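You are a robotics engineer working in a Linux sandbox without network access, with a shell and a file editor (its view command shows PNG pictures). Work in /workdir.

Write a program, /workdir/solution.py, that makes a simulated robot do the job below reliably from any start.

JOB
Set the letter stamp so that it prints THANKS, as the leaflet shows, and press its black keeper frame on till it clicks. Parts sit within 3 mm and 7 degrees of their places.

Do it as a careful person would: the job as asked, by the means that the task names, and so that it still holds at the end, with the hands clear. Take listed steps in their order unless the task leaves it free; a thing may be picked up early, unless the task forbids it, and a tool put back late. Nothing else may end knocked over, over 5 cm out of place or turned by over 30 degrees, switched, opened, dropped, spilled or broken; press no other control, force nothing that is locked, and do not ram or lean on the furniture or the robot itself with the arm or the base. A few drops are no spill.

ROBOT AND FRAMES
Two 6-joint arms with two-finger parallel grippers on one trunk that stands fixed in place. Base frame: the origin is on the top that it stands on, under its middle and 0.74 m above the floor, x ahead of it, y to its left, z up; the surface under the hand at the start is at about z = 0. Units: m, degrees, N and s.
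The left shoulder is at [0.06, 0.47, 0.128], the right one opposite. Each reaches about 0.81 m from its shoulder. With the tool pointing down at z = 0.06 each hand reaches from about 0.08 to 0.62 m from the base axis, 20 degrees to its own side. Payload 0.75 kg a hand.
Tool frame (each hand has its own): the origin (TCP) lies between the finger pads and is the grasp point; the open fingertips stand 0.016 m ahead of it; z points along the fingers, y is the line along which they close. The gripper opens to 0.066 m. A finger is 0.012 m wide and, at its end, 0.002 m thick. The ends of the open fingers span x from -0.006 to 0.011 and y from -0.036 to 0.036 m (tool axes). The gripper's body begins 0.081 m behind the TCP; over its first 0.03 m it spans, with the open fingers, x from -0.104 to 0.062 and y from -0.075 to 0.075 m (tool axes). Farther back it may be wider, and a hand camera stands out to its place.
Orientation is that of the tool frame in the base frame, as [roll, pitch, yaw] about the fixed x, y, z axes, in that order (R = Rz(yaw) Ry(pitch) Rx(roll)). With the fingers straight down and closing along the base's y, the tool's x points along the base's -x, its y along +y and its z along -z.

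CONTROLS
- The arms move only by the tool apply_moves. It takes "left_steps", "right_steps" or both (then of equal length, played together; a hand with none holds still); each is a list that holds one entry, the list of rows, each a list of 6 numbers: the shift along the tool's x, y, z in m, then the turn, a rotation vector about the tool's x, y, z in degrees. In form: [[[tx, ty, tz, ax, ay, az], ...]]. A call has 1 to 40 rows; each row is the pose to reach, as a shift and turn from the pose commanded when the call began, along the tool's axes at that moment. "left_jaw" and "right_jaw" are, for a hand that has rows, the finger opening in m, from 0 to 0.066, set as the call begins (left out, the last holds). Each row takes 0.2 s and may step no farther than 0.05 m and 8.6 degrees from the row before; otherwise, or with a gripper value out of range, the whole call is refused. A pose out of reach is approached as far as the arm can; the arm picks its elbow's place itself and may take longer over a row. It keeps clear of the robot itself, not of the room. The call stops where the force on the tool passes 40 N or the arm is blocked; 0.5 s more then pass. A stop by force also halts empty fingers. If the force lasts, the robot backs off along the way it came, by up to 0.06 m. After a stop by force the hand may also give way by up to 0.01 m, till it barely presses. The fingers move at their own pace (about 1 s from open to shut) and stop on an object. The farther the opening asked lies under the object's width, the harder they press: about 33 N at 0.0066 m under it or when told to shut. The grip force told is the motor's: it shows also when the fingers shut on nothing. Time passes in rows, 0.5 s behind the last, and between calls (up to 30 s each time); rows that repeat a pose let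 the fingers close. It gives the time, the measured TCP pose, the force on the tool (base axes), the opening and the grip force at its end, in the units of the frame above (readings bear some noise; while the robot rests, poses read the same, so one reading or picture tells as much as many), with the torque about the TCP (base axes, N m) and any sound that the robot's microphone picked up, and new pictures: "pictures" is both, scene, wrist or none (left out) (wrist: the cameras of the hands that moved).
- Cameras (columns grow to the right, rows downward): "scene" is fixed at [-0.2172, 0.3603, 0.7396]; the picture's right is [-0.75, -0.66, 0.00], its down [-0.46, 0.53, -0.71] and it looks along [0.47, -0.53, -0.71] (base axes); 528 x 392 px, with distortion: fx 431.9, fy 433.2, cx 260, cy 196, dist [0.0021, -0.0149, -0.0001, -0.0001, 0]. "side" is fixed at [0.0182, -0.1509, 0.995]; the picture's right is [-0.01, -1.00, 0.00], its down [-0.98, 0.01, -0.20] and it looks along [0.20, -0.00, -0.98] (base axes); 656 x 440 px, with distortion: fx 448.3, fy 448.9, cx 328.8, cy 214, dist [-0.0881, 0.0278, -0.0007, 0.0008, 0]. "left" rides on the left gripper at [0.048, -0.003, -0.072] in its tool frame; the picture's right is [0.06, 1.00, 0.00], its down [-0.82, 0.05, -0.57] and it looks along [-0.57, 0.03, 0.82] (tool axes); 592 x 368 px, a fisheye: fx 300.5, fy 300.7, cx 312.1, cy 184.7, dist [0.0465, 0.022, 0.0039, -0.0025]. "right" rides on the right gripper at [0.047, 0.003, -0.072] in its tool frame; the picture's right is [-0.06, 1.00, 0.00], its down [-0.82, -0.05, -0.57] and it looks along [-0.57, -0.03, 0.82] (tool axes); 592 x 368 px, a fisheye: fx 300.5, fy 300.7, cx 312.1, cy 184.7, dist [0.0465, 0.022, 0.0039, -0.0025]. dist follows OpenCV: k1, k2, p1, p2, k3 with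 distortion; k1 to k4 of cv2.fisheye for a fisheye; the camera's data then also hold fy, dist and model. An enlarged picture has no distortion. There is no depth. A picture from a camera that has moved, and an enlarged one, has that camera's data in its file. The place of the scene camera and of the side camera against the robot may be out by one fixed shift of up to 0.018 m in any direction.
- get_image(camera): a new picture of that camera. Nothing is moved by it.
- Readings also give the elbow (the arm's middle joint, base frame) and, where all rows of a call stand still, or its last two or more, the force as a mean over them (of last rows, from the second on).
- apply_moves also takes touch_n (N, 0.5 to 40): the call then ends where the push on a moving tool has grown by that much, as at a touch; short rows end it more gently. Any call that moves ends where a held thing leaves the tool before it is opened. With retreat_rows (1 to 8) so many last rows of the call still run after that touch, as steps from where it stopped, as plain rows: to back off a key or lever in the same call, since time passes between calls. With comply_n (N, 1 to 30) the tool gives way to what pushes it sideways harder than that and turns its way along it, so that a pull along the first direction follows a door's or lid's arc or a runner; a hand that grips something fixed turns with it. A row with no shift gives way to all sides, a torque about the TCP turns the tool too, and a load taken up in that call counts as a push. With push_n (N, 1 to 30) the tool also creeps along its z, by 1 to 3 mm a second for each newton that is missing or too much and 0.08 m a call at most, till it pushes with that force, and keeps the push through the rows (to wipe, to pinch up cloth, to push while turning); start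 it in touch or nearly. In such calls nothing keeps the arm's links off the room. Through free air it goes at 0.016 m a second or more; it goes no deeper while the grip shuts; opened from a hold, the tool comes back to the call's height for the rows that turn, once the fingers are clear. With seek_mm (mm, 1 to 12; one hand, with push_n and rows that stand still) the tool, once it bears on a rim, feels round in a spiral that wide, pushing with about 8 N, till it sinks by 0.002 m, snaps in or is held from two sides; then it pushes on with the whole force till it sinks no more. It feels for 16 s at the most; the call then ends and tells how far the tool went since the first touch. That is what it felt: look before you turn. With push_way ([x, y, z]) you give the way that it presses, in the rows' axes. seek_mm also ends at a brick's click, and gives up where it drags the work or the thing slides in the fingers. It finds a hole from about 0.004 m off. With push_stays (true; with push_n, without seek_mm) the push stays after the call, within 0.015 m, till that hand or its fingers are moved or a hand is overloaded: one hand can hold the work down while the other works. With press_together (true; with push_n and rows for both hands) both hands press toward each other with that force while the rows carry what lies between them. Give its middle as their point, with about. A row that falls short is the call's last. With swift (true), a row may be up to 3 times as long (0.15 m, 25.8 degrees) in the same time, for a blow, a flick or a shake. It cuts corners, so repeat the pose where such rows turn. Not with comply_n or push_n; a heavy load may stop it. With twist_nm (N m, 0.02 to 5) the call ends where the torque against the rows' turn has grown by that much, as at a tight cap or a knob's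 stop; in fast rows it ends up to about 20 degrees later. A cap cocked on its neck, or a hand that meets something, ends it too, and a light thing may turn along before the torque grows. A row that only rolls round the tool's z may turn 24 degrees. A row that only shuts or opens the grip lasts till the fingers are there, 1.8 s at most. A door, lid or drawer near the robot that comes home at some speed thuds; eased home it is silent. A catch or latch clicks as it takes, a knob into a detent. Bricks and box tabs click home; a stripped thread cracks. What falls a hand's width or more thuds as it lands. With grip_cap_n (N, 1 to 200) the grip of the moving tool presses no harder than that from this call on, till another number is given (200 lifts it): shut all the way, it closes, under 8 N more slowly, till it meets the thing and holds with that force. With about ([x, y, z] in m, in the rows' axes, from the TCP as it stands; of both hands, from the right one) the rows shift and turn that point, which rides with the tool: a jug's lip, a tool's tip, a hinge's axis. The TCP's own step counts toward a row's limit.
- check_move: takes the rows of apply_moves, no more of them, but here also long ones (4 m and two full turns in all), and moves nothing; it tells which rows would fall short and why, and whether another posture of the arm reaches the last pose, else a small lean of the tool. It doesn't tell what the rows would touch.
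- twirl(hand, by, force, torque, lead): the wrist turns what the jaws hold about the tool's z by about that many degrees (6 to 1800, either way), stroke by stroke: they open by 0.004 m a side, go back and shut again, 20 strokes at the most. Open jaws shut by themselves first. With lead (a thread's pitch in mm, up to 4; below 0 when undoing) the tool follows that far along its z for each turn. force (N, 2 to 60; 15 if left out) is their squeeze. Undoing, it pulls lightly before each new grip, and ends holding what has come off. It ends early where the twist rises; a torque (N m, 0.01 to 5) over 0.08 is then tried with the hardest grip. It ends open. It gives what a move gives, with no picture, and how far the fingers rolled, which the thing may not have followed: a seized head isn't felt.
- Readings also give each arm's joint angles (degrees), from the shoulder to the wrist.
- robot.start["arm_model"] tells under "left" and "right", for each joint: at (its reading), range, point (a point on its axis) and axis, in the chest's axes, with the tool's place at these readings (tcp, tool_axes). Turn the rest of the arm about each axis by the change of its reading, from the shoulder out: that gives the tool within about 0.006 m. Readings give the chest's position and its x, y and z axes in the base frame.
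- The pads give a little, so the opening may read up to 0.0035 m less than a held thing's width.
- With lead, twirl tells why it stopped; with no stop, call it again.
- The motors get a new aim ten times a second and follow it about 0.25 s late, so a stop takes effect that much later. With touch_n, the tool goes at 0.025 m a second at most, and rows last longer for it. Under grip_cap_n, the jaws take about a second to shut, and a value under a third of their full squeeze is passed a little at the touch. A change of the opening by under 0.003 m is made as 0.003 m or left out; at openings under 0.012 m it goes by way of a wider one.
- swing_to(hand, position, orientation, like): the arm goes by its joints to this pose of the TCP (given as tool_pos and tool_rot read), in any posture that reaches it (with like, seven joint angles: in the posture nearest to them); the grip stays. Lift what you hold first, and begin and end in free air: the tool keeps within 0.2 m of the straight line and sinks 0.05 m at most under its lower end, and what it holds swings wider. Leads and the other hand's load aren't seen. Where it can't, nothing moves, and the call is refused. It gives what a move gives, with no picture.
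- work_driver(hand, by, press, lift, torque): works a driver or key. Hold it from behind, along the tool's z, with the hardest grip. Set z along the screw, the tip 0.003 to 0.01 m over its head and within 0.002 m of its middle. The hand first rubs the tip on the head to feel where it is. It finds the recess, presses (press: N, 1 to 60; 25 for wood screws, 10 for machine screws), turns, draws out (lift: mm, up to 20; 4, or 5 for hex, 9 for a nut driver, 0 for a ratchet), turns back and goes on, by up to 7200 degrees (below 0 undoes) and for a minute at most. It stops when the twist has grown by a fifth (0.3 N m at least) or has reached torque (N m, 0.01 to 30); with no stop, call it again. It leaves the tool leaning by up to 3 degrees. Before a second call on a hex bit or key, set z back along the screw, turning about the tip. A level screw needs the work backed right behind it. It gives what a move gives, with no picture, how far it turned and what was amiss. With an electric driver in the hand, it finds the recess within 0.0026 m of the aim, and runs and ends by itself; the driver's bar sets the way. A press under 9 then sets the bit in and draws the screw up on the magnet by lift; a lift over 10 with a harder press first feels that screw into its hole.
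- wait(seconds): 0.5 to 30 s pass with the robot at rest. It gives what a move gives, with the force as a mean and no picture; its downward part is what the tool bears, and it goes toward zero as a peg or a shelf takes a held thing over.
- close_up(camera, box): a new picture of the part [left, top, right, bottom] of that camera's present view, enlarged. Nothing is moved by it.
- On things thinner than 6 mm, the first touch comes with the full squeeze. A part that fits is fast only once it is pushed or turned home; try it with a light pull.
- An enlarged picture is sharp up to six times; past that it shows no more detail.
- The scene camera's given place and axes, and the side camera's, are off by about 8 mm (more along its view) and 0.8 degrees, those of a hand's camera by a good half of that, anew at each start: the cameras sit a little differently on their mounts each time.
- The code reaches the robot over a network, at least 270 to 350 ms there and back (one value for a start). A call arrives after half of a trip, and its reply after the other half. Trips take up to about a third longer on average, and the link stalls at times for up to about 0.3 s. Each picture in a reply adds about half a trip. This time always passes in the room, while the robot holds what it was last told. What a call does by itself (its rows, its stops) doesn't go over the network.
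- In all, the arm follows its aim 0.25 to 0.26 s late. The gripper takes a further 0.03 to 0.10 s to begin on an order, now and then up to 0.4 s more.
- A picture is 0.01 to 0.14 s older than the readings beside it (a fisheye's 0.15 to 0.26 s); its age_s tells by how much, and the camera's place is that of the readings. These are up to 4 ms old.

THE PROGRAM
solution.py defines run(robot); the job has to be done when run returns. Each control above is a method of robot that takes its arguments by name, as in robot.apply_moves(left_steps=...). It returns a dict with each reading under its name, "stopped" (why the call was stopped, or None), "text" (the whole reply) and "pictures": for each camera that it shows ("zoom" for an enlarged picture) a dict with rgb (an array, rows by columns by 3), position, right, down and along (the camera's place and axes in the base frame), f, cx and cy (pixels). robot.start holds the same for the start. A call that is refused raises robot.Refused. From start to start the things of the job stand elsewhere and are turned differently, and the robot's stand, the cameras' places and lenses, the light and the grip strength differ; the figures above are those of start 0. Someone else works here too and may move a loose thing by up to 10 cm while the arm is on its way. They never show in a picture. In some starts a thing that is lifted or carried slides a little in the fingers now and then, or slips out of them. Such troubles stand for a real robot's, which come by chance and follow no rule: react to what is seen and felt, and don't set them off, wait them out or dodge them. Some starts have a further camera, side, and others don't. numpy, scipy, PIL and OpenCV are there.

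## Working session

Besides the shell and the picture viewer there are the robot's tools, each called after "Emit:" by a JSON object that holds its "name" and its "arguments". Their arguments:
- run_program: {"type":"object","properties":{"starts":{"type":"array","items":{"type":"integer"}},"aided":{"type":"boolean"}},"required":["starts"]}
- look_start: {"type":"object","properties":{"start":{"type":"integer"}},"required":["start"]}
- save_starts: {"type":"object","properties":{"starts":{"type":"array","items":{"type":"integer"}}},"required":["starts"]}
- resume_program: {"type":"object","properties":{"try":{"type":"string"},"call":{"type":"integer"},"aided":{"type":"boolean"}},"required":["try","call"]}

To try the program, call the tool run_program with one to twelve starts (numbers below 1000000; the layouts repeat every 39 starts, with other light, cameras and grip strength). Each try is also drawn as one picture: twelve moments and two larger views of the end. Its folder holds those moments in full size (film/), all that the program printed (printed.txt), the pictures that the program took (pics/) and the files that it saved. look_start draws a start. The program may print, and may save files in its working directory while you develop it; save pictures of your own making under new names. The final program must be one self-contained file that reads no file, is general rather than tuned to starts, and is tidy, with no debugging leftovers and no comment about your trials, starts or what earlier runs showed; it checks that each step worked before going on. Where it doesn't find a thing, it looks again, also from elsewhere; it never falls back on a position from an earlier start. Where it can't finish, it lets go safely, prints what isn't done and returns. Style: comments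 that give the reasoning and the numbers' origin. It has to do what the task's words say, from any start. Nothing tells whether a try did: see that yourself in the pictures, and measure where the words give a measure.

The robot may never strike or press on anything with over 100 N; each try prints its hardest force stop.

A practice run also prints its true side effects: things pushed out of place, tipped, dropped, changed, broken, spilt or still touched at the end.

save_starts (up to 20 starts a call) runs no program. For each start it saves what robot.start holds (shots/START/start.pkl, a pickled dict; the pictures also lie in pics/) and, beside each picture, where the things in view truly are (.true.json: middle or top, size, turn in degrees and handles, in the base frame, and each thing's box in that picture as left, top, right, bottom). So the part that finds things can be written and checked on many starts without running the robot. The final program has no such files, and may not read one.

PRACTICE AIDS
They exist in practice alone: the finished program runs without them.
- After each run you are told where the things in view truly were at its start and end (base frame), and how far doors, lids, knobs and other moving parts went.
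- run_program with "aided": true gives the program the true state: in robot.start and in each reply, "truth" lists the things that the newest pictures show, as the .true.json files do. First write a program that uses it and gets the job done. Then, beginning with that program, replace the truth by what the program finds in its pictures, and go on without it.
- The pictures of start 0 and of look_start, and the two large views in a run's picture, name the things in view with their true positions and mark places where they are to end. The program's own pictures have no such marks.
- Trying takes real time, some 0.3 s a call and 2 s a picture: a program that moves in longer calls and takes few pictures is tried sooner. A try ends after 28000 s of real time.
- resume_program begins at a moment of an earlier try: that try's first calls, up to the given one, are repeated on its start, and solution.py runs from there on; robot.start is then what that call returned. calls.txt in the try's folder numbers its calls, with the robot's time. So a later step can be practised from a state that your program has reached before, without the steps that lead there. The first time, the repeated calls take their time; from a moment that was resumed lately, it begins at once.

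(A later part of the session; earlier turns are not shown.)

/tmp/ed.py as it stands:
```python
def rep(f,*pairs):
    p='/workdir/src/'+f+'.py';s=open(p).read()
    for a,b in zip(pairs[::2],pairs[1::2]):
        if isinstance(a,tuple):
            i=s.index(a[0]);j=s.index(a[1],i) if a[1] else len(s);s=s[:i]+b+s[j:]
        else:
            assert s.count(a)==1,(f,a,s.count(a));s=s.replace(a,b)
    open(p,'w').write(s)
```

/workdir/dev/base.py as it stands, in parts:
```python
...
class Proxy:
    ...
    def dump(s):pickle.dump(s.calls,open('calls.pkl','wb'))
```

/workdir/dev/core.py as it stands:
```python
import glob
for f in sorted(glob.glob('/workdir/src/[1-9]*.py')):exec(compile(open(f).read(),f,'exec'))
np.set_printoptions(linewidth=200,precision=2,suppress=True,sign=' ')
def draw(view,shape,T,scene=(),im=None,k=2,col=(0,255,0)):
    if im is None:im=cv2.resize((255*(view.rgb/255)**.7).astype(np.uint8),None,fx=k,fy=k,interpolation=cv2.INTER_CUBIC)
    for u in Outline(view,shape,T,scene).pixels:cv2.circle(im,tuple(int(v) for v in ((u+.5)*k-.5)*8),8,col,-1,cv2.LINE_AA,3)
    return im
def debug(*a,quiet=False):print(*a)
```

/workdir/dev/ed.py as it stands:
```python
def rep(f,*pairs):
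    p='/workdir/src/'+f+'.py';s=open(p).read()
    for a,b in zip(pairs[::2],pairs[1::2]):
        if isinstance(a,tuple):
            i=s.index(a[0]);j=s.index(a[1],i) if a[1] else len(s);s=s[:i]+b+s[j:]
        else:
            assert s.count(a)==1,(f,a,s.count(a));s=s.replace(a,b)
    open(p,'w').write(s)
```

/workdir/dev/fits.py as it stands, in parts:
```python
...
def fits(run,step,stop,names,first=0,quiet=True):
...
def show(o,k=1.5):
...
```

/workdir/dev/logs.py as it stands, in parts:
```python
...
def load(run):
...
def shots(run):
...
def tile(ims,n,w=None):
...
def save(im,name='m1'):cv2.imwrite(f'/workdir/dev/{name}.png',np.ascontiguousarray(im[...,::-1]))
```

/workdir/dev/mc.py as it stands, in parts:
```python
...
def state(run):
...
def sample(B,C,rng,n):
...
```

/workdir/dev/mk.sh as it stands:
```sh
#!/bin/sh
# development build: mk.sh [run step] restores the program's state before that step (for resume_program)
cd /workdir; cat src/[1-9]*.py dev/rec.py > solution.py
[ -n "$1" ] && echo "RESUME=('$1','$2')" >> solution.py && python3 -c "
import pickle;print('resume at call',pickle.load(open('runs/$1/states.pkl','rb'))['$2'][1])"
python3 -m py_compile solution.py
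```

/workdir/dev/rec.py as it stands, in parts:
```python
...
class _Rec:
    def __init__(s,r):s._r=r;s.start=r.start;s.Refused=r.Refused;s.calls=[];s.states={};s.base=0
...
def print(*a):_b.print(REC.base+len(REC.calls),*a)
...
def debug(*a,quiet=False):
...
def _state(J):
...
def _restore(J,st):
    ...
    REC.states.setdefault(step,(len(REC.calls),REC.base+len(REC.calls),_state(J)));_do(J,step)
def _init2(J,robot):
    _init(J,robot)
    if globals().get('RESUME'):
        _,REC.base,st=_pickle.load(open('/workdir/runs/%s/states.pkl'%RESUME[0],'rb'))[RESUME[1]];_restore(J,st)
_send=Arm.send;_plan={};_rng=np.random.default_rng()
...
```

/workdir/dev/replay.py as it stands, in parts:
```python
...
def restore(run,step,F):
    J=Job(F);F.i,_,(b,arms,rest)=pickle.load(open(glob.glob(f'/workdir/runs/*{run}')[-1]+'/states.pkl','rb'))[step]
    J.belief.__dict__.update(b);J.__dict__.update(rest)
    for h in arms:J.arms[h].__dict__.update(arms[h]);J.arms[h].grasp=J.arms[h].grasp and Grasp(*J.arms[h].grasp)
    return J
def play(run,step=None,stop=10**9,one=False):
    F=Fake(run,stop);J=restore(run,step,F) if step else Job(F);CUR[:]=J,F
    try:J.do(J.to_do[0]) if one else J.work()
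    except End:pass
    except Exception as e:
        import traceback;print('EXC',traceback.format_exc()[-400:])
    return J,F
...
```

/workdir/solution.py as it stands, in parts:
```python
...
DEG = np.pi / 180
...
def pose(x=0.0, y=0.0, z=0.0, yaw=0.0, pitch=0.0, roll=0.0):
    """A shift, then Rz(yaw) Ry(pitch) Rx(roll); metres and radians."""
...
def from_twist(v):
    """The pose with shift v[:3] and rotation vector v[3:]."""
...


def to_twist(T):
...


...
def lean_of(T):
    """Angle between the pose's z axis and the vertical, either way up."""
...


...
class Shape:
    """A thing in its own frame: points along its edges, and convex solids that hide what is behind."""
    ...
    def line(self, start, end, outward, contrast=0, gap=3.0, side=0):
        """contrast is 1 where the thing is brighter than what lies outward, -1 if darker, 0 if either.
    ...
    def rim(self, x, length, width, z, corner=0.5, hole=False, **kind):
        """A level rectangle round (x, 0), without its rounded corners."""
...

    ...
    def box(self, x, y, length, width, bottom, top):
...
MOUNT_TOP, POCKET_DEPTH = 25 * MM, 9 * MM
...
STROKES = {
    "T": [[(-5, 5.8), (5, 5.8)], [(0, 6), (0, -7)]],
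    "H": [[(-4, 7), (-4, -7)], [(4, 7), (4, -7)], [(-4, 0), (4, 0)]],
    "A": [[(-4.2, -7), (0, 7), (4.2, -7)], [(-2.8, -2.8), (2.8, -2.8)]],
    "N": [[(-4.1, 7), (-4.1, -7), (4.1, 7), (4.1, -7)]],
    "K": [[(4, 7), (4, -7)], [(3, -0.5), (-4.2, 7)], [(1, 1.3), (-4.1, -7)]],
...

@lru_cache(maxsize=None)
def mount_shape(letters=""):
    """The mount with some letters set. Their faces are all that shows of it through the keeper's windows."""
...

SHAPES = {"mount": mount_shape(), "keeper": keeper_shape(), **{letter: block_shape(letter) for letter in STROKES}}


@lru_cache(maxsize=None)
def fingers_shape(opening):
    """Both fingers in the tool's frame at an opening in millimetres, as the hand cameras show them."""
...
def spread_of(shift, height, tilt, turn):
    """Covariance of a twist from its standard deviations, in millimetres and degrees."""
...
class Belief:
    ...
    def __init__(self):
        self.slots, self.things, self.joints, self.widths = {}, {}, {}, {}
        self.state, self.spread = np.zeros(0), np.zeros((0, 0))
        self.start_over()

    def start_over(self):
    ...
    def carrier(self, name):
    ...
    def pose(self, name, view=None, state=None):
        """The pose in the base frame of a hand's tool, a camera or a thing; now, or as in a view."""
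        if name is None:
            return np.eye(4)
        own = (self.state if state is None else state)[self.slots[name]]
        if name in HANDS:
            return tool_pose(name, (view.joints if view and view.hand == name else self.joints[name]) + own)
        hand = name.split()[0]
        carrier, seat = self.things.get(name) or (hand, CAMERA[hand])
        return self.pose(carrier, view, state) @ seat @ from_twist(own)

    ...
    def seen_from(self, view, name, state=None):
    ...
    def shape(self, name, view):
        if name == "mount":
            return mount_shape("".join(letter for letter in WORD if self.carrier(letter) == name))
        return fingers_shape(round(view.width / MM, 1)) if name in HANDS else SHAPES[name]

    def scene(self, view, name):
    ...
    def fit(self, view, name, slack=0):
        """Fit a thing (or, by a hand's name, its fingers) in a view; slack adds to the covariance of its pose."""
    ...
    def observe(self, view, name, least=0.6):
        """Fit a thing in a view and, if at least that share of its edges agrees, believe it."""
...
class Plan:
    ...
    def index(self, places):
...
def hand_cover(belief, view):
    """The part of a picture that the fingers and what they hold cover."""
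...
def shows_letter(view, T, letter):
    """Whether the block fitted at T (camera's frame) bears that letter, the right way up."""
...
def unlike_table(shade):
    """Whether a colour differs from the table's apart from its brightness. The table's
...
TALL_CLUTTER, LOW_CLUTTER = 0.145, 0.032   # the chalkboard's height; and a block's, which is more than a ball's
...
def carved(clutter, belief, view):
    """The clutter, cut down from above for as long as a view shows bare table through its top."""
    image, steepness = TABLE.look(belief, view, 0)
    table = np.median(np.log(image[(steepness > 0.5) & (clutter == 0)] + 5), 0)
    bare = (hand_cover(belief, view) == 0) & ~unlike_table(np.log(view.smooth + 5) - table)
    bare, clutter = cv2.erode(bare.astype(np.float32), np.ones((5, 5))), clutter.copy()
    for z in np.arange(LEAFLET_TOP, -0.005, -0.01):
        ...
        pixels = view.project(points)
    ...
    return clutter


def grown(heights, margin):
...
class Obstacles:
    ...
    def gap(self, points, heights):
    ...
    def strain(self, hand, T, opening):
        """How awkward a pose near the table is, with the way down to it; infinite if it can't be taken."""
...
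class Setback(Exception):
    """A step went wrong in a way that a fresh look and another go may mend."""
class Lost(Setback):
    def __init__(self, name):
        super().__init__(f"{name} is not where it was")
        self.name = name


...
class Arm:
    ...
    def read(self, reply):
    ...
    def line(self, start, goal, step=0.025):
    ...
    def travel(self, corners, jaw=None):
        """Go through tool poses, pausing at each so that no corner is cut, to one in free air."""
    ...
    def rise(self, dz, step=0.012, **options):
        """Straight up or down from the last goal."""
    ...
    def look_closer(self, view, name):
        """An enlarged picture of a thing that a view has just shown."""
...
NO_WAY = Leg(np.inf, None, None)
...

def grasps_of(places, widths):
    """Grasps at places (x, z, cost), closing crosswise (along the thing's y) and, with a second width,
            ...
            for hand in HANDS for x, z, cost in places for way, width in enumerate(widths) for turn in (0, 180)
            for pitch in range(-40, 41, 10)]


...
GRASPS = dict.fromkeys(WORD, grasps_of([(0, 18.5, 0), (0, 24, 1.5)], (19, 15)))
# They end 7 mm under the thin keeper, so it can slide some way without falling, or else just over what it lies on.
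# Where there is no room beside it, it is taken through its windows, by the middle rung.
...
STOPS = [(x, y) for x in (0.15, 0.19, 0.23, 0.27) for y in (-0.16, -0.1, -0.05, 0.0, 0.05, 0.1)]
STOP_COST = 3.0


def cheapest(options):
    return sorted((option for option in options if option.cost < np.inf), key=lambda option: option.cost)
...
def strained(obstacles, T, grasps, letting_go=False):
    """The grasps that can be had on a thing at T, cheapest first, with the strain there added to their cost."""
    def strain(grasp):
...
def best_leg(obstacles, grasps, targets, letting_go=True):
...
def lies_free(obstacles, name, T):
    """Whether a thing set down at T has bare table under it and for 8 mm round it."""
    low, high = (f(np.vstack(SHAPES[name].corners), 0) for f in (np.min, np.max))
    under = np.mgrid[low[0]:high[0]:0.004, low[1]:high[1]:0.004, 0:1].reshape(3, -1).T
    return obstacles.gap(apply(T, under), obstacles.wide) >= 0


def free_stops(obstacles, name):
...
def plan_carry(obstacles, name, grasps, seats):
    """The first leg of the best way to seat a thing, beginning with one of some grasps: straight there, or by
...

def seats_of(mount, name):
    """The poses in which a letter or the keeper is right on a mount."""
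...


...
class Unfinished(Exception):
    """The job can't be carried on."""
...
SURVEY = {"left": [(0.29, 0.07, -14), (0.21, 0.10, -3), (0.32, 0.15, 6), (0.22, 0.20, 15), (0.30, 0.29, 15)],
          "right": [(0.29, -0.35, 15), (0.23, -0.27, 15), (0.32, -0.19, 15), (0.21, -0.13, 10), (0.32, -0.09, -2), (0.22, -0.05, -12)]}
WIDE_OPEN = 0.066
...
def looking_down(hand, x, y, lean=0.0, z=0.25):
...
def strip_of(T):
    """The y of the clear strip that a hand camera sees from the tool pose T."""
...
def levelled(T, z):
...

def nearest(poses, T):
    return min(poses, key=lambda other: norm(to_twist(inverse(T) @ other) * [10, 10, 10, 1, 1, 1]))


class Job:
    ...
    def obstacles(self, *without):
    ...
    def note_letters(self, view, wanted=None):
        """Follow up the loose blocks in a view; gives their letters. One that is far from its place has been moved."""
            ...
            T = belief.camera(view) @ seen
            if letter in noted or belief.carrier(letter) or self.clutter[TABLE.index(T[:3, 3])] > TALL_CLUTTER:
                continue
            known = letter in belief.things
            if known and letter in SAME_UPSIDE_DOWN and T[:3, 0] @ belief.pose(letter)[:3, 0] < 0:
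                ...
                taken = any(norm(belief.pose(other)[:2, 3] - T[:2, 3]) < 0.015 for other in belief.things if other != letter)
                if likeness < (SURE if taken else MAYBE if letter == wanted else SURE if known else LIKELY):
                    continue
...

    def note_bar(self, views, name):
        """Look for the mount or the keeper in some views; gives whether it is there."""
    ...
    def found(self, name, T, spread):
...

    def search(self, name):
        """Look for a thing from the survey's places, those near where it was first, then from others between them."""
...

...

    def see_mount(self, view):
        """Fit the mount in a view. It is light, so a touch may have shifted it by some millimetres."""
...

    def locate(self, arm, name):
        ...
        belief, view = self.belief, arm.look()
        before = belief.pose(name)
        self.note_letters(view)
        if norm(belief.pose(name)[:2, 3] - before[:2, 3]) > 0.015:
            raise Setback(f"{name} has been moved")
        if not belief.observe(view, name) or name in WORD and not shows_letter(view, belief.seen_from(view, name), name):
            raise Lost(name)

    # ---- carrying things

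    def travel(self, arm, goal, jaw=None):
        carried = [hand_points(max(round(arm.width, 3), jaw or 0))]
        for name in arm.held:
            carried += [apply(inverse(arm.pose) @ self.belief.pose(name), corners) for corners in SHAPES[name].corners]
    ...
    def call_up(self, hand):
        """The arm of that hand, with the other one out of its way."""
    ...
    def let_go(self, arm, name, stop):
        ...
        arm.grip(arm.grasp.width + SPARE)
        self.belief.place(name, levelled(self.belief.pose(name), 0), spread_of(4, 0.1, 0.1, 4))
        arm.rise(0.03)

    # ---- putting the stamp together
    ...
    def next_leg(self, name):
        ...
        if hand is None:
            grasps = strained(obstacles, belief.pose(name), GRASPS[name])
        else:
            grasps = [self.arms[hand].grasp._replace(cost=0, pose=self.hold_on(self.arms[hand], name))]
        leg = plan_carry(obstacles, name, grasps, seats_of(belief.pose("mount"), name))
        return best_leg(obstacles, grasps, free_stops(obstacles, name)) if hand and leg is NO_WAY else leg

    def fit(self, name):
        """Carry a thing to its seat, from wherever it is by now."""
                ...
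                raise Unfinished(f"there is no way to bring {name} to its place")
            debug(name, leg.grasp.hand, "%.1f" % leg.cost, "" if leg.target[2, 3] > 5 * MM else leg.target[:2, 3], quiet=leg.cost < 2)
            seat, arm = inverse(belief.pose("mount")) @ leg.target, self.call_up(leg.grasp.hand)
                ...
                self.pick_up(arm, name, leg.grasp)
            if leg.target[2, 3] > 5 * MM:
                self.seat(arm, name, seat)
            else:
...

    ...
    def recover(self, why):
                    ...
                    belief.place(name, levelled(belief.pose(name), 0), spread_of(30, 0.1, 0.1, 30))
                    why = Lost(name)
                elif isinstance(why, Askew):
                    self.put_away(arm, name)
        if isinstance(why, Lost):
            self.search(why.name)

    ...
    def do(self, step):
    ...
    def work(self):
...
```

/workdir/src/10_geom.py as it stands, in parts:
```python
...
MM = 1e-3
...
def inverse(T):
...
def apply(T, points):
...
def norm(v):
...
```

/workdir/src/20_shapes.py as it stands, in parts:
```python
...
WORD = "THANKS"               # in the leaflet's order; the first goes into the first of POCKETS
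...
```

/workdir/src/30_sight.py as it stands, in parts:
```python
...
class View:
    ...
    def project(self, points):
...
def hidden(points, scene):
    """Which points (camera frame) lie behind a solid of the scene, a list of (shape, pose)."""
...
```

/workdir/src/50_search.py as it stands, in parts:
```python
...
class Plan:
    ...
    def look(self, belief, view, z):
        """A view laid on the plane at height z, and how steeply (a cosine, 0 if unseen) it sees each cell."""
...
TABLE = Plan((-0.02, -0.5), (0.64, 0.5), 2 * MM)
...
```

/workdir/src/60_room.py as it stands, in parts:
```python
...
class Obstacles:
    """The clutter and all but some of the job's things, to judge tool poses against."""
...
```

View /workdir/dev/m1.png

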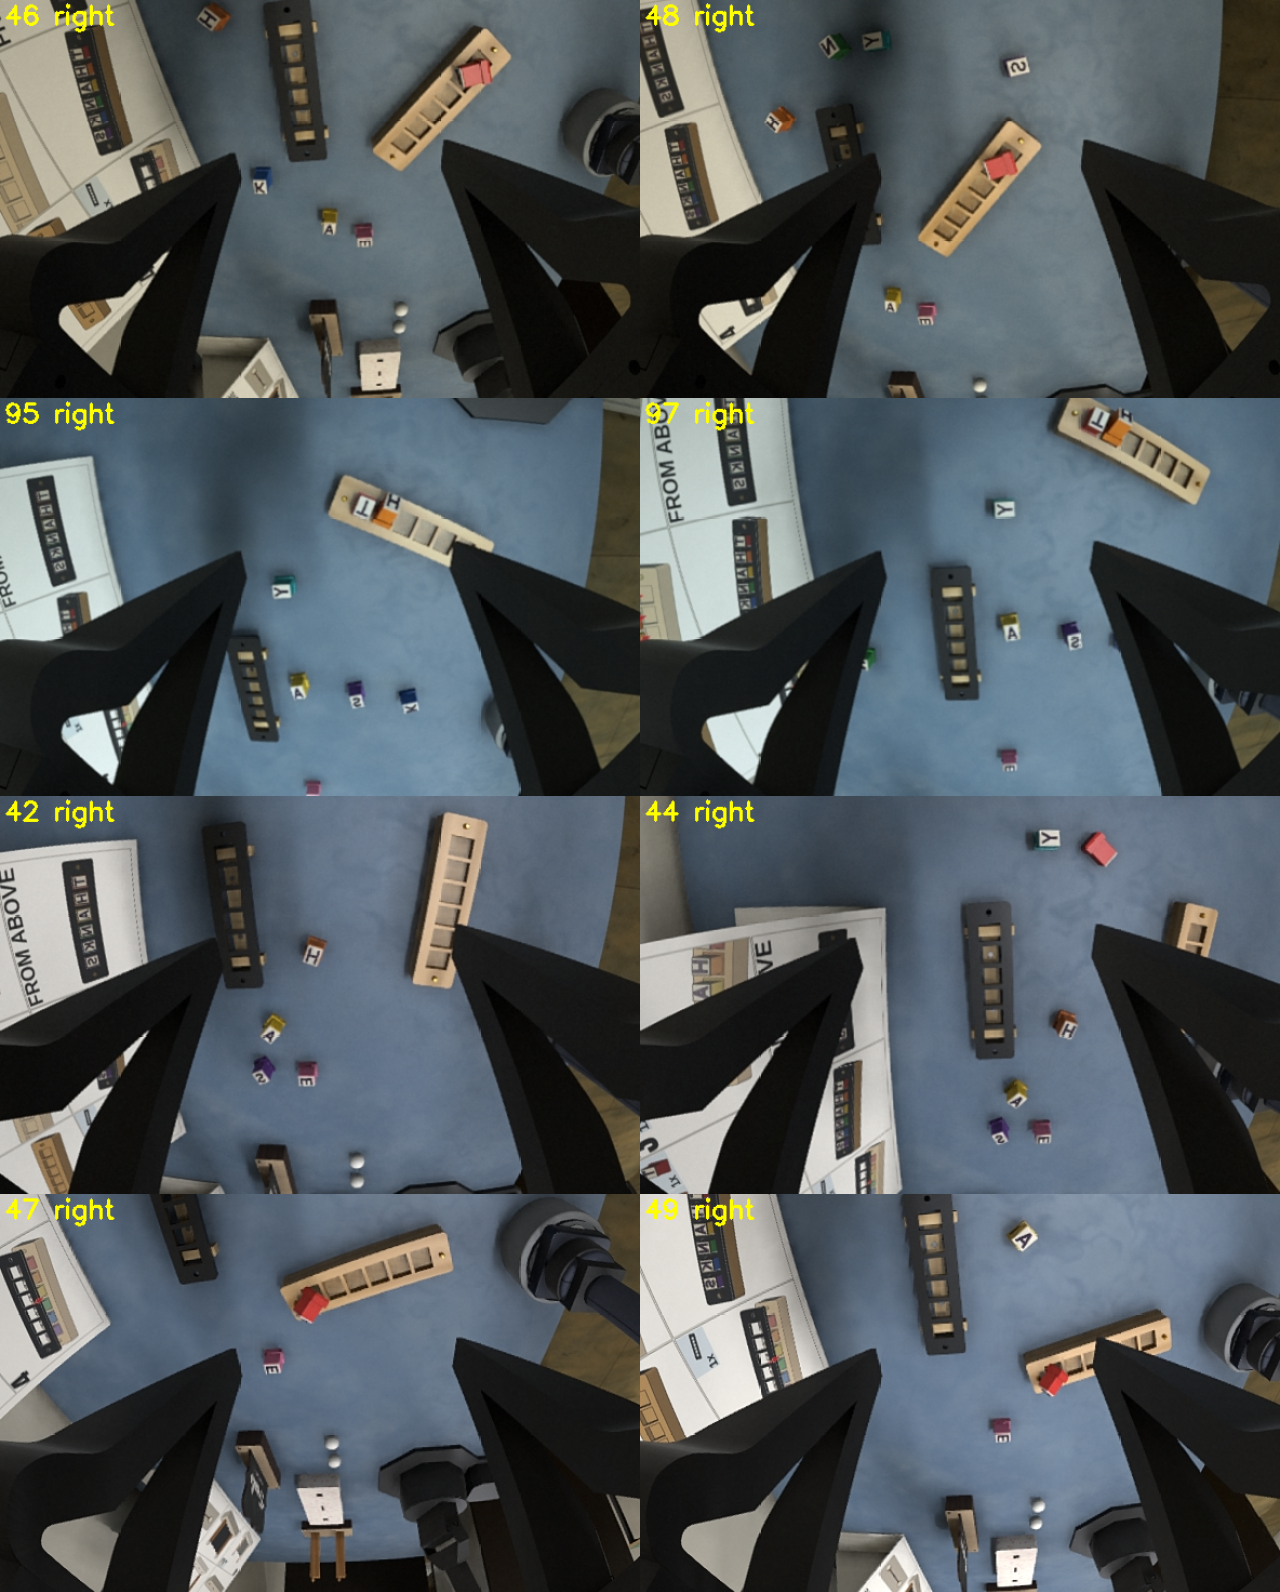

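```bash
cd /workdir && cat > dev/colstat.py <<'E'
from fits import *
import os
out={}
for run in sys.argv[1:]:
    O=fits(run,None,10**9,list(WORD))
    tab=None
    for i,name,view,f,E,shape,scene,B in O:
        if view.lens.get('model')=='fisheye':
            im,st=TABLE.look(B,view,0);tab=np.median(im[st>.5],0)
        if f.share<.7 or tab is None:continue
        T=f.pose;eye=inverse(T)[:3,3];P=[]
        for n,h in (((1,0,0),7.5),((-1,0,0),7.5),((0,1,0),9.5),((0,-1,0),9.5)):
            n=np.array(n,float);t=np.array([n[1],n[0],0])
            if (eye-n*h*MM-[0,0,.02])@n/norm(eye)>.2:P+=[(n*(h+.2)+t*a+[0,0,z])*MM for a in (-4,0,4) for z in (14,19,24)]
        if not P:continue
        P=apply(T,np.array(P));P=P[~hidden(P,scene)]
        if len(P)<4:continue
        c=np.median(view.sample(view.smooth,view.project(P)[None])[0],0)
        w=np.percentile(view.sample(view.smooth,view.project(apply(T,np.array([(x,y,28.3) for x in(-6.3,6.3) for y in(-8,-4,4,8)])*MM))[None])[0],60,axis=0)
        out.setdefault(name,[]).append(np.r_[c,tab,w])
pickle.dump(out,open('/tmp/col_%s.pkl'%sys.argv[1],'wb'))
E
cd dev; (python3 colstat.py 021_start145 021_start146 021_start148 021_start149 020_start127 020_start128 >/dev/null & python3 colstat.py 021_start150 021_start151 021_start154 021_start155 020_start131 020_start133 >/dev/null; wait); python3 - <<'E'
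import pickle,glob,numpy as np,cv2
np.set_printoptions(precision=2,suppress=True,linewidth=200)
D={}
for f in glob.glob('/tmp/col_*.pkl'):
    for k,v in pickle.load(open(f,'rb')).items():D.setdefault(k,[]).extend(v)
A=np.vstack(list(D.values()));r=A[:,3:6]/A[:,6:9];r/=r[:,2:];print('table/white',np.percentile(r,[5,50,95],axis=0))
g=np.median(r,0)
for k,v in D.items():
    v=np.array(v);c=v[:,:3]/v[:,3:6]*g;h=cv2.cvtColor(c[None].astype(np.float32),cv2.COLOR_RGB2HSV)[0]
    if k=='T':h[:,0]=(h[:,0]+180)%360-180
    print(k,len(v),*np.percentile(h,[2,10,50,90,98],axis=0).T)
E
```

```text
table/white [[0.57 0.72 1.  ]
 [0.67 0.81 1.  ]
 [0.74 0.87 1.  ]]
T 40 [-7.47 -4.41  5.04  9.23  9.59] [0.56 0.59 0.69 0.75 0.79] [0.43 0.51 0.76 0.96 0.98]
H 44 [19.57 22.4  24.54 26.84 27.51] [0.6  0.68 0.79 0.86 0.89] [0.43 0.49 0.69 1.09 1.39]
A 45 [35.59 40.57 45.75 47.92 49.63] [0.62 0.65 0.78 0.89 0.91] [0.35 0.52 0.74 1.09 1.19]
N 34 [ 73.83  92.52 117.28 143.53 147.87] [0.42 0.44 0.51 0.58 0.64] [0.29 0.4  0.51 0.65 0.7 ]
K 43 [213.8  215.47 220.53 225.68 227.2 ] [0.41 0.49 0.68 0.74 0.8 ] [0.19 0.34 0.56 0.97 1.13]
S 42 [257.13 259.19 264.88 274.61 281.05] [0.41 0.46 0.54 0.59 0.63] [0.22 0.34 0.48 0.71 0.87]
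```

```bash
cd /workdir && cat > dev/t.py <<'E'
from replay import *
HUES={"T": (2, 13, 0.45), "H": (23, 8, 0.64), "A": (48, 11, 0.6), "N": (120, 35, 0.35), "K": (220, 14, 0.55), "S": (267, 20, 0.36)}
PAL=dict(T=(255,0,0),H=(255,128,0),A=(255,255,0),N=(0,255,0),K=(0,255,255),S=(255,0,255))
ims=[]
for run,calls in (('024_start145',(46,)),('024_start146',(95,)),('024_start154',(47,)),('021_start145',(150,151)),('020_start127',(150,))):
  for c in calls:
    SS=shots(run);s=[s for s in SS if s['call']>=c][0];p=[q for q in SS if q['call']<=s['call'] and not q['zoom']][-1]
    rgb=cv2.GaussianBlur(s['pic']['rgb'].astype(np.float32),(0,0),.8);q=p['pic']['rgb'].astype(np.float32)
    hsv=cv2.cvtColor(q,cv2.COLOR_RGB2HSV);m=(abs(hsv[...,0]-212)<20)&(hsv[...,2]>60);tab=np.median(q[m],0)
    h=cv2.cvtColor((rgb/tab*[.67,.81,1]).astype(np.float32),cv2.COLOR_RGB2HSV);o=(rgb.mean(2,keepdims=True)*[.6,.6,.6]).astype(np.uint8)
    for L,(a,b,c) in HUES.items():o[(abs((h[...,0]-a+180)%360-180)<b)&(h[...,1]>c)&(h[...,2]>.25)]=PAL[L]
    ims+=[s['pic']['rgb'],o]
save(tile(ims,4,380))
E
python3 dev/t.py
```

```text
(no output)
```

View /workdir/dev/m1.png

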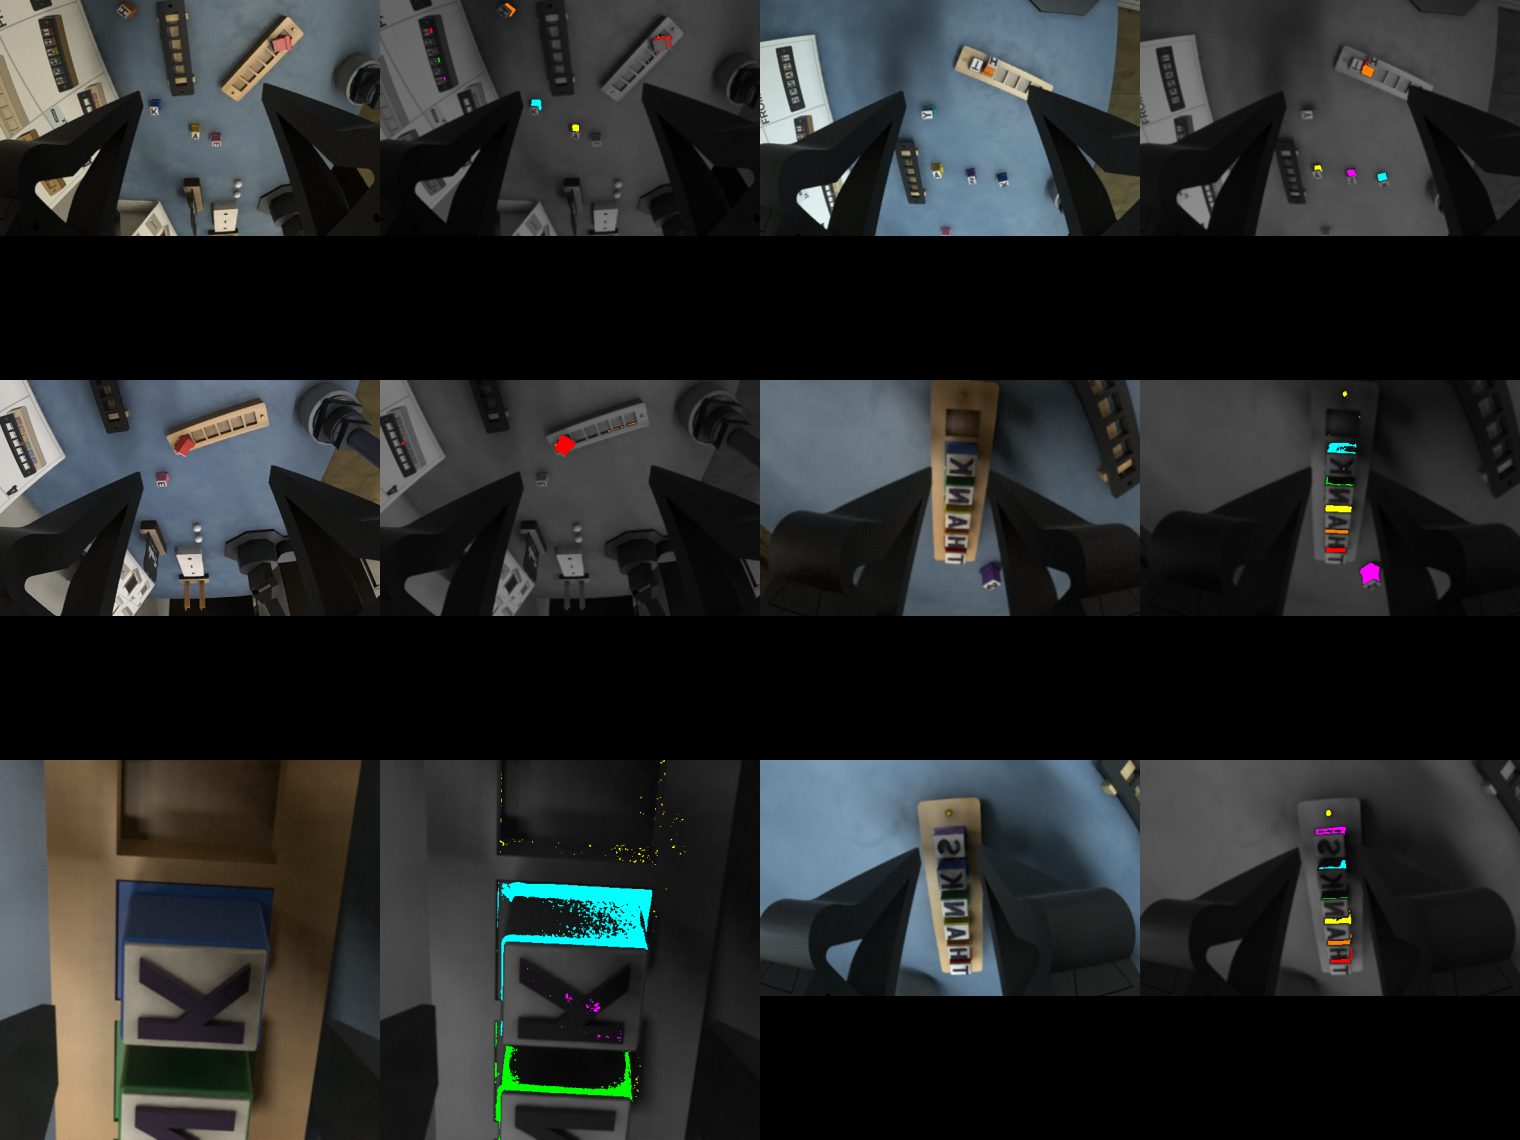

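```bash
cd /workdir && cp -r src /workdir/dev/src_021 && cat > src/55_fallen.py <<'E'


# ---------------------------------------------------------------- blocks that have fallen

# Each block's hue, how far that strays (degrees) and its least saturation, in white light. Maple (hue 33,
# saturation up to 0.6) and the table (hue 215, saturation 0.33) are told from their like by saturation alone.
COLOURS = {"T": (2, 13, 0.3), "H": (23, 8, 0.62), "A": (50, 11, 0.52), "N": (120, 38, 0.25), "K": (222, 14, 0.5), "S": (267, 20, 0.3)}
TABLE_COLOUR = np.array([0.67, 0.81, 1], np.float32)
BLOCK_MIDDLE = np.array([0, 0, 13 * MM])


def table_colour(belief, view, clutter):
    image, steepness = TABLE.look(belief, view, 0)
    return np.median(image[(steepness > 0.5) & (clutter == 0)], 0)


def coloured(image, table, letter):
    """The largest patch of a block's colour in an image; the table's colour there tells the light."""
    hue, saturation, value = cv2.split(cv2.cvtColor(image / table * TABLE_COLOUR, cv2.COLOR_RGB2HSV))
    middle, stray, least = COLOURS[letter]
    mask = (abs((hue - middle + 180) % 360 - 180) < stray) & (saturation > least) & (value > 0.15)
    labels = cv2.connectedComponents(cv2.medianBlur(mask.astype(np.uint8), 3))[1]
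    return labels == 1 + np.bincount(labels.ravel(), minlength=2)[1:].argmax()


def find_colour(belief, view, clutter, letter):
    """Roughly where a view shows a block's colour, or None. Its smallest side covers 280 square millimetres."""
    image, steepness = TABLE.look(belief, view, 0.02)
    usable = (steepness > 0.6) & (clutter <= LOW_CLUTTER)
    patch = coloured(image * usable[..., None], table_colour(belief, view, clutter), letter)
    return TABLE.grid[patch].mean(0) if patch.sum() * (TABLE.cell / MM) ** 2 > 140 else None


def fit_colour(belief, patches):
    """The pose in which a block best covers its patches of colour in some enlarged views, and their overlap."""
    eyes, rays, seen = [], [], []
    for view, patch in patches:
        camera, lens, middle = belief.camera(view), view.lens, np.argwhere(patch).mean(0)[::-1]
        pixels = middle + np.mgrid[-10:11, -10:11].reshape(2, -1).T * 2 * MM * lens["f"] / camera[2, 3]
        eyes.append(camera[:3, 3])
        rays.append(np.c_[(pixels - [lens["cx"], lens["cy"]]) / lens["f"], np.ones(len(pixels))] @ camera[:3, :3].T)
        seen.append(view.sample(patch.astype(np.float32), pixels[None])[0] > 0.5)
    eyes, rays, seen = np.array(eyes), np.array(rays, np.float32), np.array(seen)
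    across = [np.eye(3) - np.outer(ray, ray) / (ray @ ray) for ray in rays.mean(1)]
    middle = np.linalg.lstsq(np.vstack(across), np.hstack([A @ eye for A, eye in zip(across, eyes)]), rcond=None)[0]

    def overlap(T):
        eye, ray = apply(inverse(T), eyes).astype(np.float32).T[..., None], (rays @ T[:3, :3].astype(np.float32)).transpose(2, 0, 1)
        depths = []      # at which each ray meets the flange, the body and the face
        for corners in FALLEN.corners:
            low, high = ((f(corners, 0).astype(np.float32)[:, None, None] - eye) / ray for f in (np.min, np.max))
            enters, leaves = np.minimum(low, high).max(0), np.maximum(low, high).min(0)
            depths.append(np.where(enters < leaves, enters, np.inf))
        shown = np.minimum(depths[0], depths[1]) < depths[2]
        return (shown & seen).sum() / (shown | seen).sum()

    draws, centred = np.random.default_rng(0), pose(*-BLOCK_MIDDLE)
    best = [pose(*middle) @ from_twist([0, 0, 0, *turn]) @ centred for turn in Rotation.random(1500, draws).as_rotvec()]
    for keep, size in ((24, 1), (16, 0.7), (8, 0.5), (4, 0.3), (2, 0.15)):
        sizes = size * np.repeat([2 * MM, 9 * DEG], 3)
        best = [max([T] + [T @ inverse(centred) @ from_twist(twist) @ centred for twist in draws.standard_normal((60, 6)) * sizes], key=overlap)
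                for T in sorted(best, key=overlap)[-keep:]]
    return max(((T, overlap(T)) for T in best), key=lambda fit: fit[1])
E
python3 - <<'E'
import sys;sys.path.insert(0,'dev')
from ed import rep
rep('20_shapes','''@lru_cache(maxsize=None)
def mount_shape''','''def fallen_shape():
    """A block that may be seen from any side and whose letter is yet to be read: flange, body and face."""
    shape = Shape()
    for length, width, bottom, top in ((18, 22, 2.6, 9), (15, 19, 9, 27.6)):
        shape.box(0, 0, length, width, bottom - 1.3 * (top == 9), top)
        for z in (bottom, top)[top > 9:]:
            shape.rim(0, length, width, z, gap=2)
        for a in (-0.5, 0.5):
            for b in (-0.5, 0.5):
                shape.line((length * a, width * b, bottom + 0.5), (length * a, width * b, top - 0.5), (a, b, 0), gap=2)
    shape.box(0, 0, 14, 18, 27.6, 28.4)
    return shape


@lru_cache(maxsize=None)
def mount_shape''',
'''for letter in STROKES}}
''','''for letter in STROKES}}
FALLEN = fallen_shape()
''')
rep('40_belief','''        self.state, self.spread = np.zeros(0), np.zeros((0, 0))
''','''        self.state, self.spread = np.zeros(0), np.zeros((0, 0))
        self.fallen = set()      # the blocks that must be stood up on the table before their letters can be read
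''','''        return fingers_shape(round(view.width / MM, 1)) if name in HANDS else SHAPES[name]
''','''        if name in HANDS:
            return fingers_shape(round(view.width / MM, 1))
        return FALLEN if name in self.fallen else SHAPES[name]
''')
rep('60_room','''    image, steepness = TABLE.look(belief, view, 0)
    table = np.median(np.log(image[(steepness > 0.5) & (clutter == 0)] + 5), 0)
    bare = (hand_cover(belief, view) == 0) & ~unlike_table(np.log(view.smooth + 5) - table)
''','''    shade = np.log(view.smooth + 5) - np.log(table_colour(belief, view, clutter) + 5)
    bare = (hand_cover(belief, view) == 0) & ~unlike_table(shade)
''')
rep('65_arm','''    def __init__(self, name):
        super().__init__(f"{name} is not where it was")
        self.name = name
''','''    def __init__(self, name, fallen=False):
        super().__init__(f"{name} is not where it was")
        self.name, self.fallen = name, fallen
''')
rep('68_plan','def grasps_of(places, widths):','def grasps_of(places, widths, pitches=range(-40, 41, 10)):',
'''            for pitch in range(-40, 41, 10)]''','''            for pitch in pitches]''',
'''# They end 7 mm under''','''# A fallen block is taken from any side. Turning it by a quarter, the hand leans half of that before and half after.
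RIGHTING = grasps_of([(0, 18.5, 0), (0, 22, 1)], (19, 15), [s * pitch for s in (-1, 1) for pitch in (0, 15, 30, 40, 48, 55, 75, 95, 115)])
# They end 7 mm under''',
'''def seats_of(''','''def plan_righting(obstacles, name, grasps):
    """The first leg of the best way to stand a fallen block up: at once, or after laying it down the handier way round."""
    stops = free_stops(obstacles, name)
    best = best_leg(obstacles, grasps[:16], stops)
    if best is NO_WAY:
        halfway = [g for g in RIGHTING if lean_of(g.pose) < 56 * DEG]
        for T in (stop @ side for stop in stops for side in LYING):
            first = best_leg(obstacles, grasps[:4], [T])
            if first.cost < best.cost and lies_free(obstacles, name, T):
                cost = first.cost + best_leg(obstacles, halfway, [T], letting_go=False).cost
                best = first._replace(cost=cost) if cost < best.cost else best
    return best


def seats_of(''',
'''STOP_COST = 3.0
''','''STOP_COST = 3.0
# A block on each of its sides: it rests on its flange and its head, which is 1.5 mm narrower.
LYING = [pose(-15 * MM, 0, (half + 0.7) * MM, 0, 94.6 * DEG) @ pose(yaw=quarter * 90 * DEG) for quarter, half in enumerate((9, 11, 9, 11))]
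''',
'''    under = np.mgrid[low[0]:high[0]:0.004, low[1]:high[1]:0.004, 0:1].reshape(3, -1).T
    return obstacles.gap(apply(T, under), obstacles.wide) >= 0''','''    within = np.mgrid[low[0]:high[0]:0.004, low[1]:high[1]:0.004, 0:high[2]:0.008].reshape(3, -1).T
    return not obstacles.wide[TABLE.index(apply(T, within))].any()''')
rep('70_job',
('    def search(self, name):','    def see_mount'),'''    def search(self, name, fallen=False):
        """Look for a thing from the survey's places, those near where it was first, then from others between them.
        A block that may have fallen is sought by its colour, since its letter may not show."""
        belief, views = self.belief, []
        was = belief.pose(name)[:3, 3] if name in belief.things else np.zeros(3)
        for shift in ((0, 0, 0), (0.03, 0.04, -0.03)):
            places = [(hand, pose(*np.multiply(shift, [1, -np.sign(place[1]), 1])) @ looking_down(hand, *place))
                      for hand in HANDS for place in SURVEY[hand]]
            for hand, T in sorted(places, key=lambda p: (p[0] != ("left" if was[1] > 0.05 else "right"), abs(strip_of(p[1]) - was[1]))):
                arm = self.call_up(hand)
                self.travel(arm, T, None if arm.held else WIDE_OPEN)
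                views.append(arm.look())
                noted = self.note_letters(views[-1], None if fallen else name)
                if name not in WORD:
                    there = self.note_bar(views, name)
                else:
                    there = self.note_fallen(views[-1], name) if fallen else name in noted
                if there:
                    return
            fallen = not fallen
        raise Unfinished(f"{name} can't be found")

    def views_round(self, place, z=0.25):
        """Look at a place from all sides; gives the arm and each view."""
        arm = self.call_up("left" if place[1] > 0 else "right")
        for angle in np.arange(6) * 60 * DEG:
            T = looking_down(arm.hand, place[0] + 0.07 * np.cos(angle), 0, z=z)
            T[1, 3] += place[1] + 0.05 * np.sin(angle) - strip_of(T)
            if self.obstacles().strain(arm.hand, T, WIDE_OPEN) < np.inf:
                self.travel(arm, T, None if arm.held else WIDE_OPEN)
                view = arm.look()
                self.note_letters(view)
                yield arm, view

    def look_round(self, name):
        """See how much room there truly is round a thing, as the survey errs on the safe side."""
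        clutter = self.clutter
        for _, view in self.views_round(self.belief.pose(name)[:3, 3]):
            clutter = carved(clutter, self.belief, view)
        self.clutter = np.minimum(self.clutter, grown(clutter, 0.008))

    def note_fallen(self, view, name):
        """Follow up a block's colour in a view till it is known how the block lies; gives whether it is there."""
        belief, patches = self.belief, []
        place = find_colour(belief, view, self.clutter, name)
        if place is None:
            return False
        belief.fallen.add(name)
        for arm, view in self.views_round(place):
            seen = find_colour(belief, view, self.clutter, name)
            if seen is not None and norm(seen - place) < 0.04:
                belief.place(name, pose(*seen, 0.007), spread_of(10, 10, 90, 90))
                closer = arm.look_closer(view, name)
                patches.append((closer, coloured(closer.smooth, table_colour(belief, view, self.clutter), name)))
        T, overlap = fit_colour(belief, patches) if len(patches) > 1 else (None, 0)
        debug("fallen", name, len(patches), "%.2f" % overlap, overlap and (apply(T, BLOCK_MIDDLE).round(4), T[:3, 2].round(2)))
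        if overlap < 0.5:
            return False
        self.found(name, T, spread_of(2, 2, 5, 5))
        seen = [belief.observe(closer, name, least=0.5) for closer, _ in patches]
        T = belief.pose(name)
        debug("refined", seen, apply(T, BLOCK_MIDDLE).round(4), T[:3, 2].round(2))
        if T[2, 3] < 5 * MM and T[2, 2] > np.cos(15 * DEG):
            self.stand(name)
        return True

    def stand(self, name):
        """Take a thing to stand on the table where it is."""
        self.belief.fallen.discard(name)
        self.belief.place(name, levelled(self.belief.pose(name), 0), spread_of(4, 0.1, 0.1, 4))

''',
'''            if letter in noted or belief.carrier(letter) or self.clutter[TABLE.index(T[:3, 3])] > TALL_CLUTTER:
                continue
''','''            clutter = self.clutter[TABLE.index(T[:3, 3])]
            if letter in (*noted, *belief.fallen) or belief.carrier(letter) or clutter > TALL_CLUTTER:
                continue
''',
'MAYBE if letter == wanted else','MAYBE if letter == wanted and clutter <= LOW_CLUTTER else',
('        before = belief.pose(name)\n        self.note_letters(view)','    # ---- carrying'),'''        before = belief.pose(name)
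        noted = self.note_letters(view)
        if apart(before, belief.pose(name)) > 0.015:
            raise Setback(f"{name} has been moved")
        if name in belief.fallen:
            view = arm.look_closer(view, name)
        if not belief.observe(view, name, least=0.5 if name in belief.fallen else 0.6):
            raise Lost(name, fallen=name in (*noted, *belief.fallen))
        if name in WORD and name not in belief.fallen and not shows_letter(view, belief.seen_from(view, name), name):
            raise Lost(name)

''',
'''def nearest(poses, T):
    return min(poses, key=lambda other: norm(to_twist(inverse(T) @ other) * [10, 10, 10, 1, 1, 1]))
''','''def apart(T, other):
    """How far two poses differ; a turn counts by the way that it moves a point 40 mm out."""
    return norm(to_twist(inverse(T) @ other) * np.repeat([1, 0.04], 3))


def nearest(poses, T):
    return min(poses, key=lambda other: apart(T, other))
''',
'''        self.belief.place(name, levelled(self.belief.pose(name), 0), spread_of(4, 0.1, 0.1, 4))
        arm.rise(0.03)
''','''        if stop[2, 2] > 0.5:
            self.stand(name)
        else:
            self.belief.place(name, stop, spread_of(4, 1, 3, 3))
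        arm.rise(0.03)
''',
'''            raise Lost(name)
        raise Setback(f"{name} does not sit right")''','''            raise Lost(name, fallen=True)
        raise Setback(f"{name} does not sit right")''',
'''            grasps = strained(obstacles, belief.pose(name), GRASPS[name])
''','''            grasps = strained(obstacles, belief.pose(name), RIGHTING if name in belief.fallen else GRASPS[name])
''',
'''        leg = plan_carry(obstacles, name, grasps, seats_of(belief.pose("mount"), name))
''','''        if name in belief.fallen:
            return plan_righting(obstacles, name, grasps)
        leg = plan_carry(obstacles, name, grasps, seats_of(belief.pose("mount"), name))
''',
'"" if leg.target[2, 3] > 5 * MM else leg.target[:2, 3], quiet','"" if leg.target[2, 3] > 14 * MM else leg.target[:3, 3], quiet',
'            if leg.target[2, 3] > 5 * MM:\n','            if leg.target[2, 3] > MOUNT_TOP - POCKET_DEPTH - 2 * MM:\n',
'''                    why = Lost(name)
''','''                    why = Lost(name, fallen=True)
''',
'self.search(why.name)','self.search(why.name, why.fallen)')
p='dev/rec.py';s=open(p).read()
s=s.replace("def _init2(","""_rec=Job.recover
def _rec2(J,why):
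    if not globals().get('RESUME') or len(REC.calls):REC.states['r%d'%(REC.base+len(REC.calls))]=(len(REC.calls),REC.base+len(REC.calls),_state(J),(type(why).__name__,why.__dict__))
    _rec(J,why)
Job.recover=_rec2
def _init2(""")
s=s.replace("""_,REC.base,st=_pickle.load(open('/workdir/runs/%s/states.pkl'%RESUME[0],'rb'))[RESUME[1]];_restore(J,st)""",
"""_,REC.base,st,*why=_pickle.load(open('/workdir/runs/%s/states.pkl'%RESUME[0],'rb'))[RESUME[1]];_restore(J,st);J.belief.__dict__.setdefault('fallen',set())
        if why:
            w=globals()[why[0][0]]('x');w.__dict__.update(why[0][1]);REC.states['r0']=(0,REC.base,_state(J),why[0]);J.recover(w)""")
open(p,'w').write(s)
p='dev/replay.py';s=open(p).read()
s=s.replace("F.i,_,(b,arms,rest)=pickle","F.i,_,(b,arms,rest),*J.why=pickle")
s=s.replace("    try:J.do(J.to_do[0]) if one else J.work()","""    try:
        if step and J.why:
            w=getattr(core,J.why[0][0])('x');w.__dict__.update(J.why[0][1]);J.recover(w)
        J.do(J.to_do[0]) if one else J.work()""")
open(p,'w').write(s)
E
sh dev/mk.sh && echo "DROPS=dict.fromkeys('THANKS',(8,45))" >> solution.py; cat dev/mc.py | head -40
```

```text
"""where a block moved by 5-10 cm has no grasp"""
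from replay import *
import core,sys
def state(run):
    class R:
        start=None
    b,arms,rest=pickle.load(open(glob.glob(f'/workdir/runs/*{run}')[-1]+'/states.pkl','rb'))['T'][2]
    B=Belief();B.__dict__.update(b);return B,rest['clutter']
def sample(B,C,rng,n):
    for _ in range(n):
        name=WORD[rng.integers(6)];O=Obstacles(B,C,[name]);far=grown(O.heights,.016)
        for _ in range(50):
            a,d=rng.uniform(0,7),rng.uniform(.05,.1);T=pose(d*np.cos(a),d*np.sin(a))@B.pose(name)
            if far[TABLE.index(T[:3,3])]<.004 and T[0,3]>.02 and T[1,3]>-.46:yield name,O,T;break
if __name__=='__main__':
  runs=[r.split('/')[-1] for r in sorted(glob.glob('/workdir/runs/0[12][90]_*')) if '010' not in r]
  rng=np.random.default_rng(0);bad=[];tot=0;ims=[]
  more=grasps_of([(0,18.5,0),(0,24,1.5)],(19,15),(-45,-38,38,45))
  for run in runs:
    B,C=state(run);H=Obstacles(B,C).heights;im=cv2.applyColorMap(np.clip(np.sqrt(H/.15)*255,0,255).astype(np.uint8),cv2.COLORMAP_JET)[...,::-1].copy()
    for name,O,T in sample(B,C,rng,40):
        tot+=1
        if not strained(O,T,GRASPS[name]):
            ok=bool(strained(O,T,more));bad.append(ok);r,c=TABLE.index(T[:3,3]);cv2.circle(im,(int(c),int(r)),6,(255,255,0) if ok else (255,255,255),-1)
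    ims.append(im[::-1])
  print(tot,len(bad),sum(bad));save(tile(ims,7,200))
```

```bash
cd /workdir && cat > dev/mc2.py <<'E'
from mc import *
runs=['021_start145','021_start146','021_start151','021_start154','020_start127','020_start133']
rng=np.random.default_rng(int(sys.argv[1]));res=[]
for run in runs:
    B,C=state(run);B.fallen=set()
    for k in range(6):
        name=WORD[rng.integers(6)];O=Obstacles(B,C,[name]);m=B.pose('mount')
        while 1:
            if k%2:T=m@pose(rng.uniform(-.06,.06),rng.uniform(-.008,.008),.025,rng.uniform(0,7))@LYING[rng.integers(4)];break
            s=rng.uniform();p=s*m[:2,3]+(1-s)*B.pose(name)[:2,3]+rng.normal(0,.04,2);T=pose(*p,0,rng.uniform(0,7))@LYING[rng.integers(4)]
            if not O.near[TABLE.index(apply(T,np.vstack(FALLEN.corners)))].any():break
        t=time.time();G=strained(O,T,RIGHTING);leg=plan_righting(O,name,G)
        print(run[-3:],'mount' if k%2 else 'table',len(G),'%.1f'%leg.cost,leg.grasp and ('%s %.0f'%(leg.grasp.hand,np.degrees(np.arccos(-leg.grasp.pose[2,2]))),'up' if leg.target[2,2]>.5 else 'lay'),'%.1fs'%(time.time()-t))
E
cd dev; python3 mc2.py 0
```

```text
145 table 21 10.5 ('right 95', 'lay') 1.9s
145 mount 28 10.5 ('right 95', 'lay') 2.1s
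145 table 16 13.4 ('right 55', 'up') 0.2s
145 mount 30 10.5 ('left 95', 'lay') 1.8s
145 table 20 10.5 ('left 95', 'lay') 1.9s
145 mount 24 10.5 ('right 95', 'lay') 1.8s
146 table 32 10.5 ('right 95', 'lay') 3.3s
146 mount 28 8.1 ('right 30', 'up') 0.3s
146 table 18 11.4 ('right 55', 'up') 0.3s
146 mount 20 8.1 ('right 30', 'up') 0.3s
146 table 20 10.5 ('right 95', 'lay') 3.3s
146 mount 17 8.3 ('right 30', 'up') 0.3s
151 table 12 10.5 ('right 95', 'lay') 1.7s
151 mount 14 10.5 ('right 95', 'lay') 2.2s
151 table 14 10.5 ('right 95', 'lay') 2.0s
151 mount 12 10.5 ('right 95', 'lay') 2.0s
151 table 16 10.5 ('right 95', 'lay') 2.0s
151 mount 24 8.2 ('right 30', 'up') 0.2s
154 table 0 inf None 0.0s
154 mount 34 10.5 ('left 95', 'lay') 2.3s
154 table 0 inf None 0.0s
154 mount 38 10.5 ('left 95', 'lay') 2.2s
154 table 7 11.6 ('left 95', 'lay') 1.6s
154 mount 33 10.5 ('left 95', 'lay') 2.3s
127 table 16 11.3 ('right 40', 'up') 0.2s
127 mount 20 10.5 ('left 95', 'lay') 2.1s
127 table 28 10.5 ('right 95', 'lay') 2.2s
127 mount 30 10.5 ('right 95', 'lay') 2.2s
127 table 6 11.6 ('right 95', 'lay') 2.0s
127 mount 24 10.5 ('right 95', 'lay') 2.1s
133 table 18 10.6 ('right 95', 'lay') 2.7s
133 mount 16 11.4 ('left 55', 'up') 0.3s
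133 table 18 10.5 ('right 95', 'lay') 2.7s
133 mount 22 11.2 ('left 48', 'up') 0.3s
133 table 18 11.4 ('right 55', 'up') 0.2s
133 mount 38 10.6 ('right 95', 'lay') 2.5s
```

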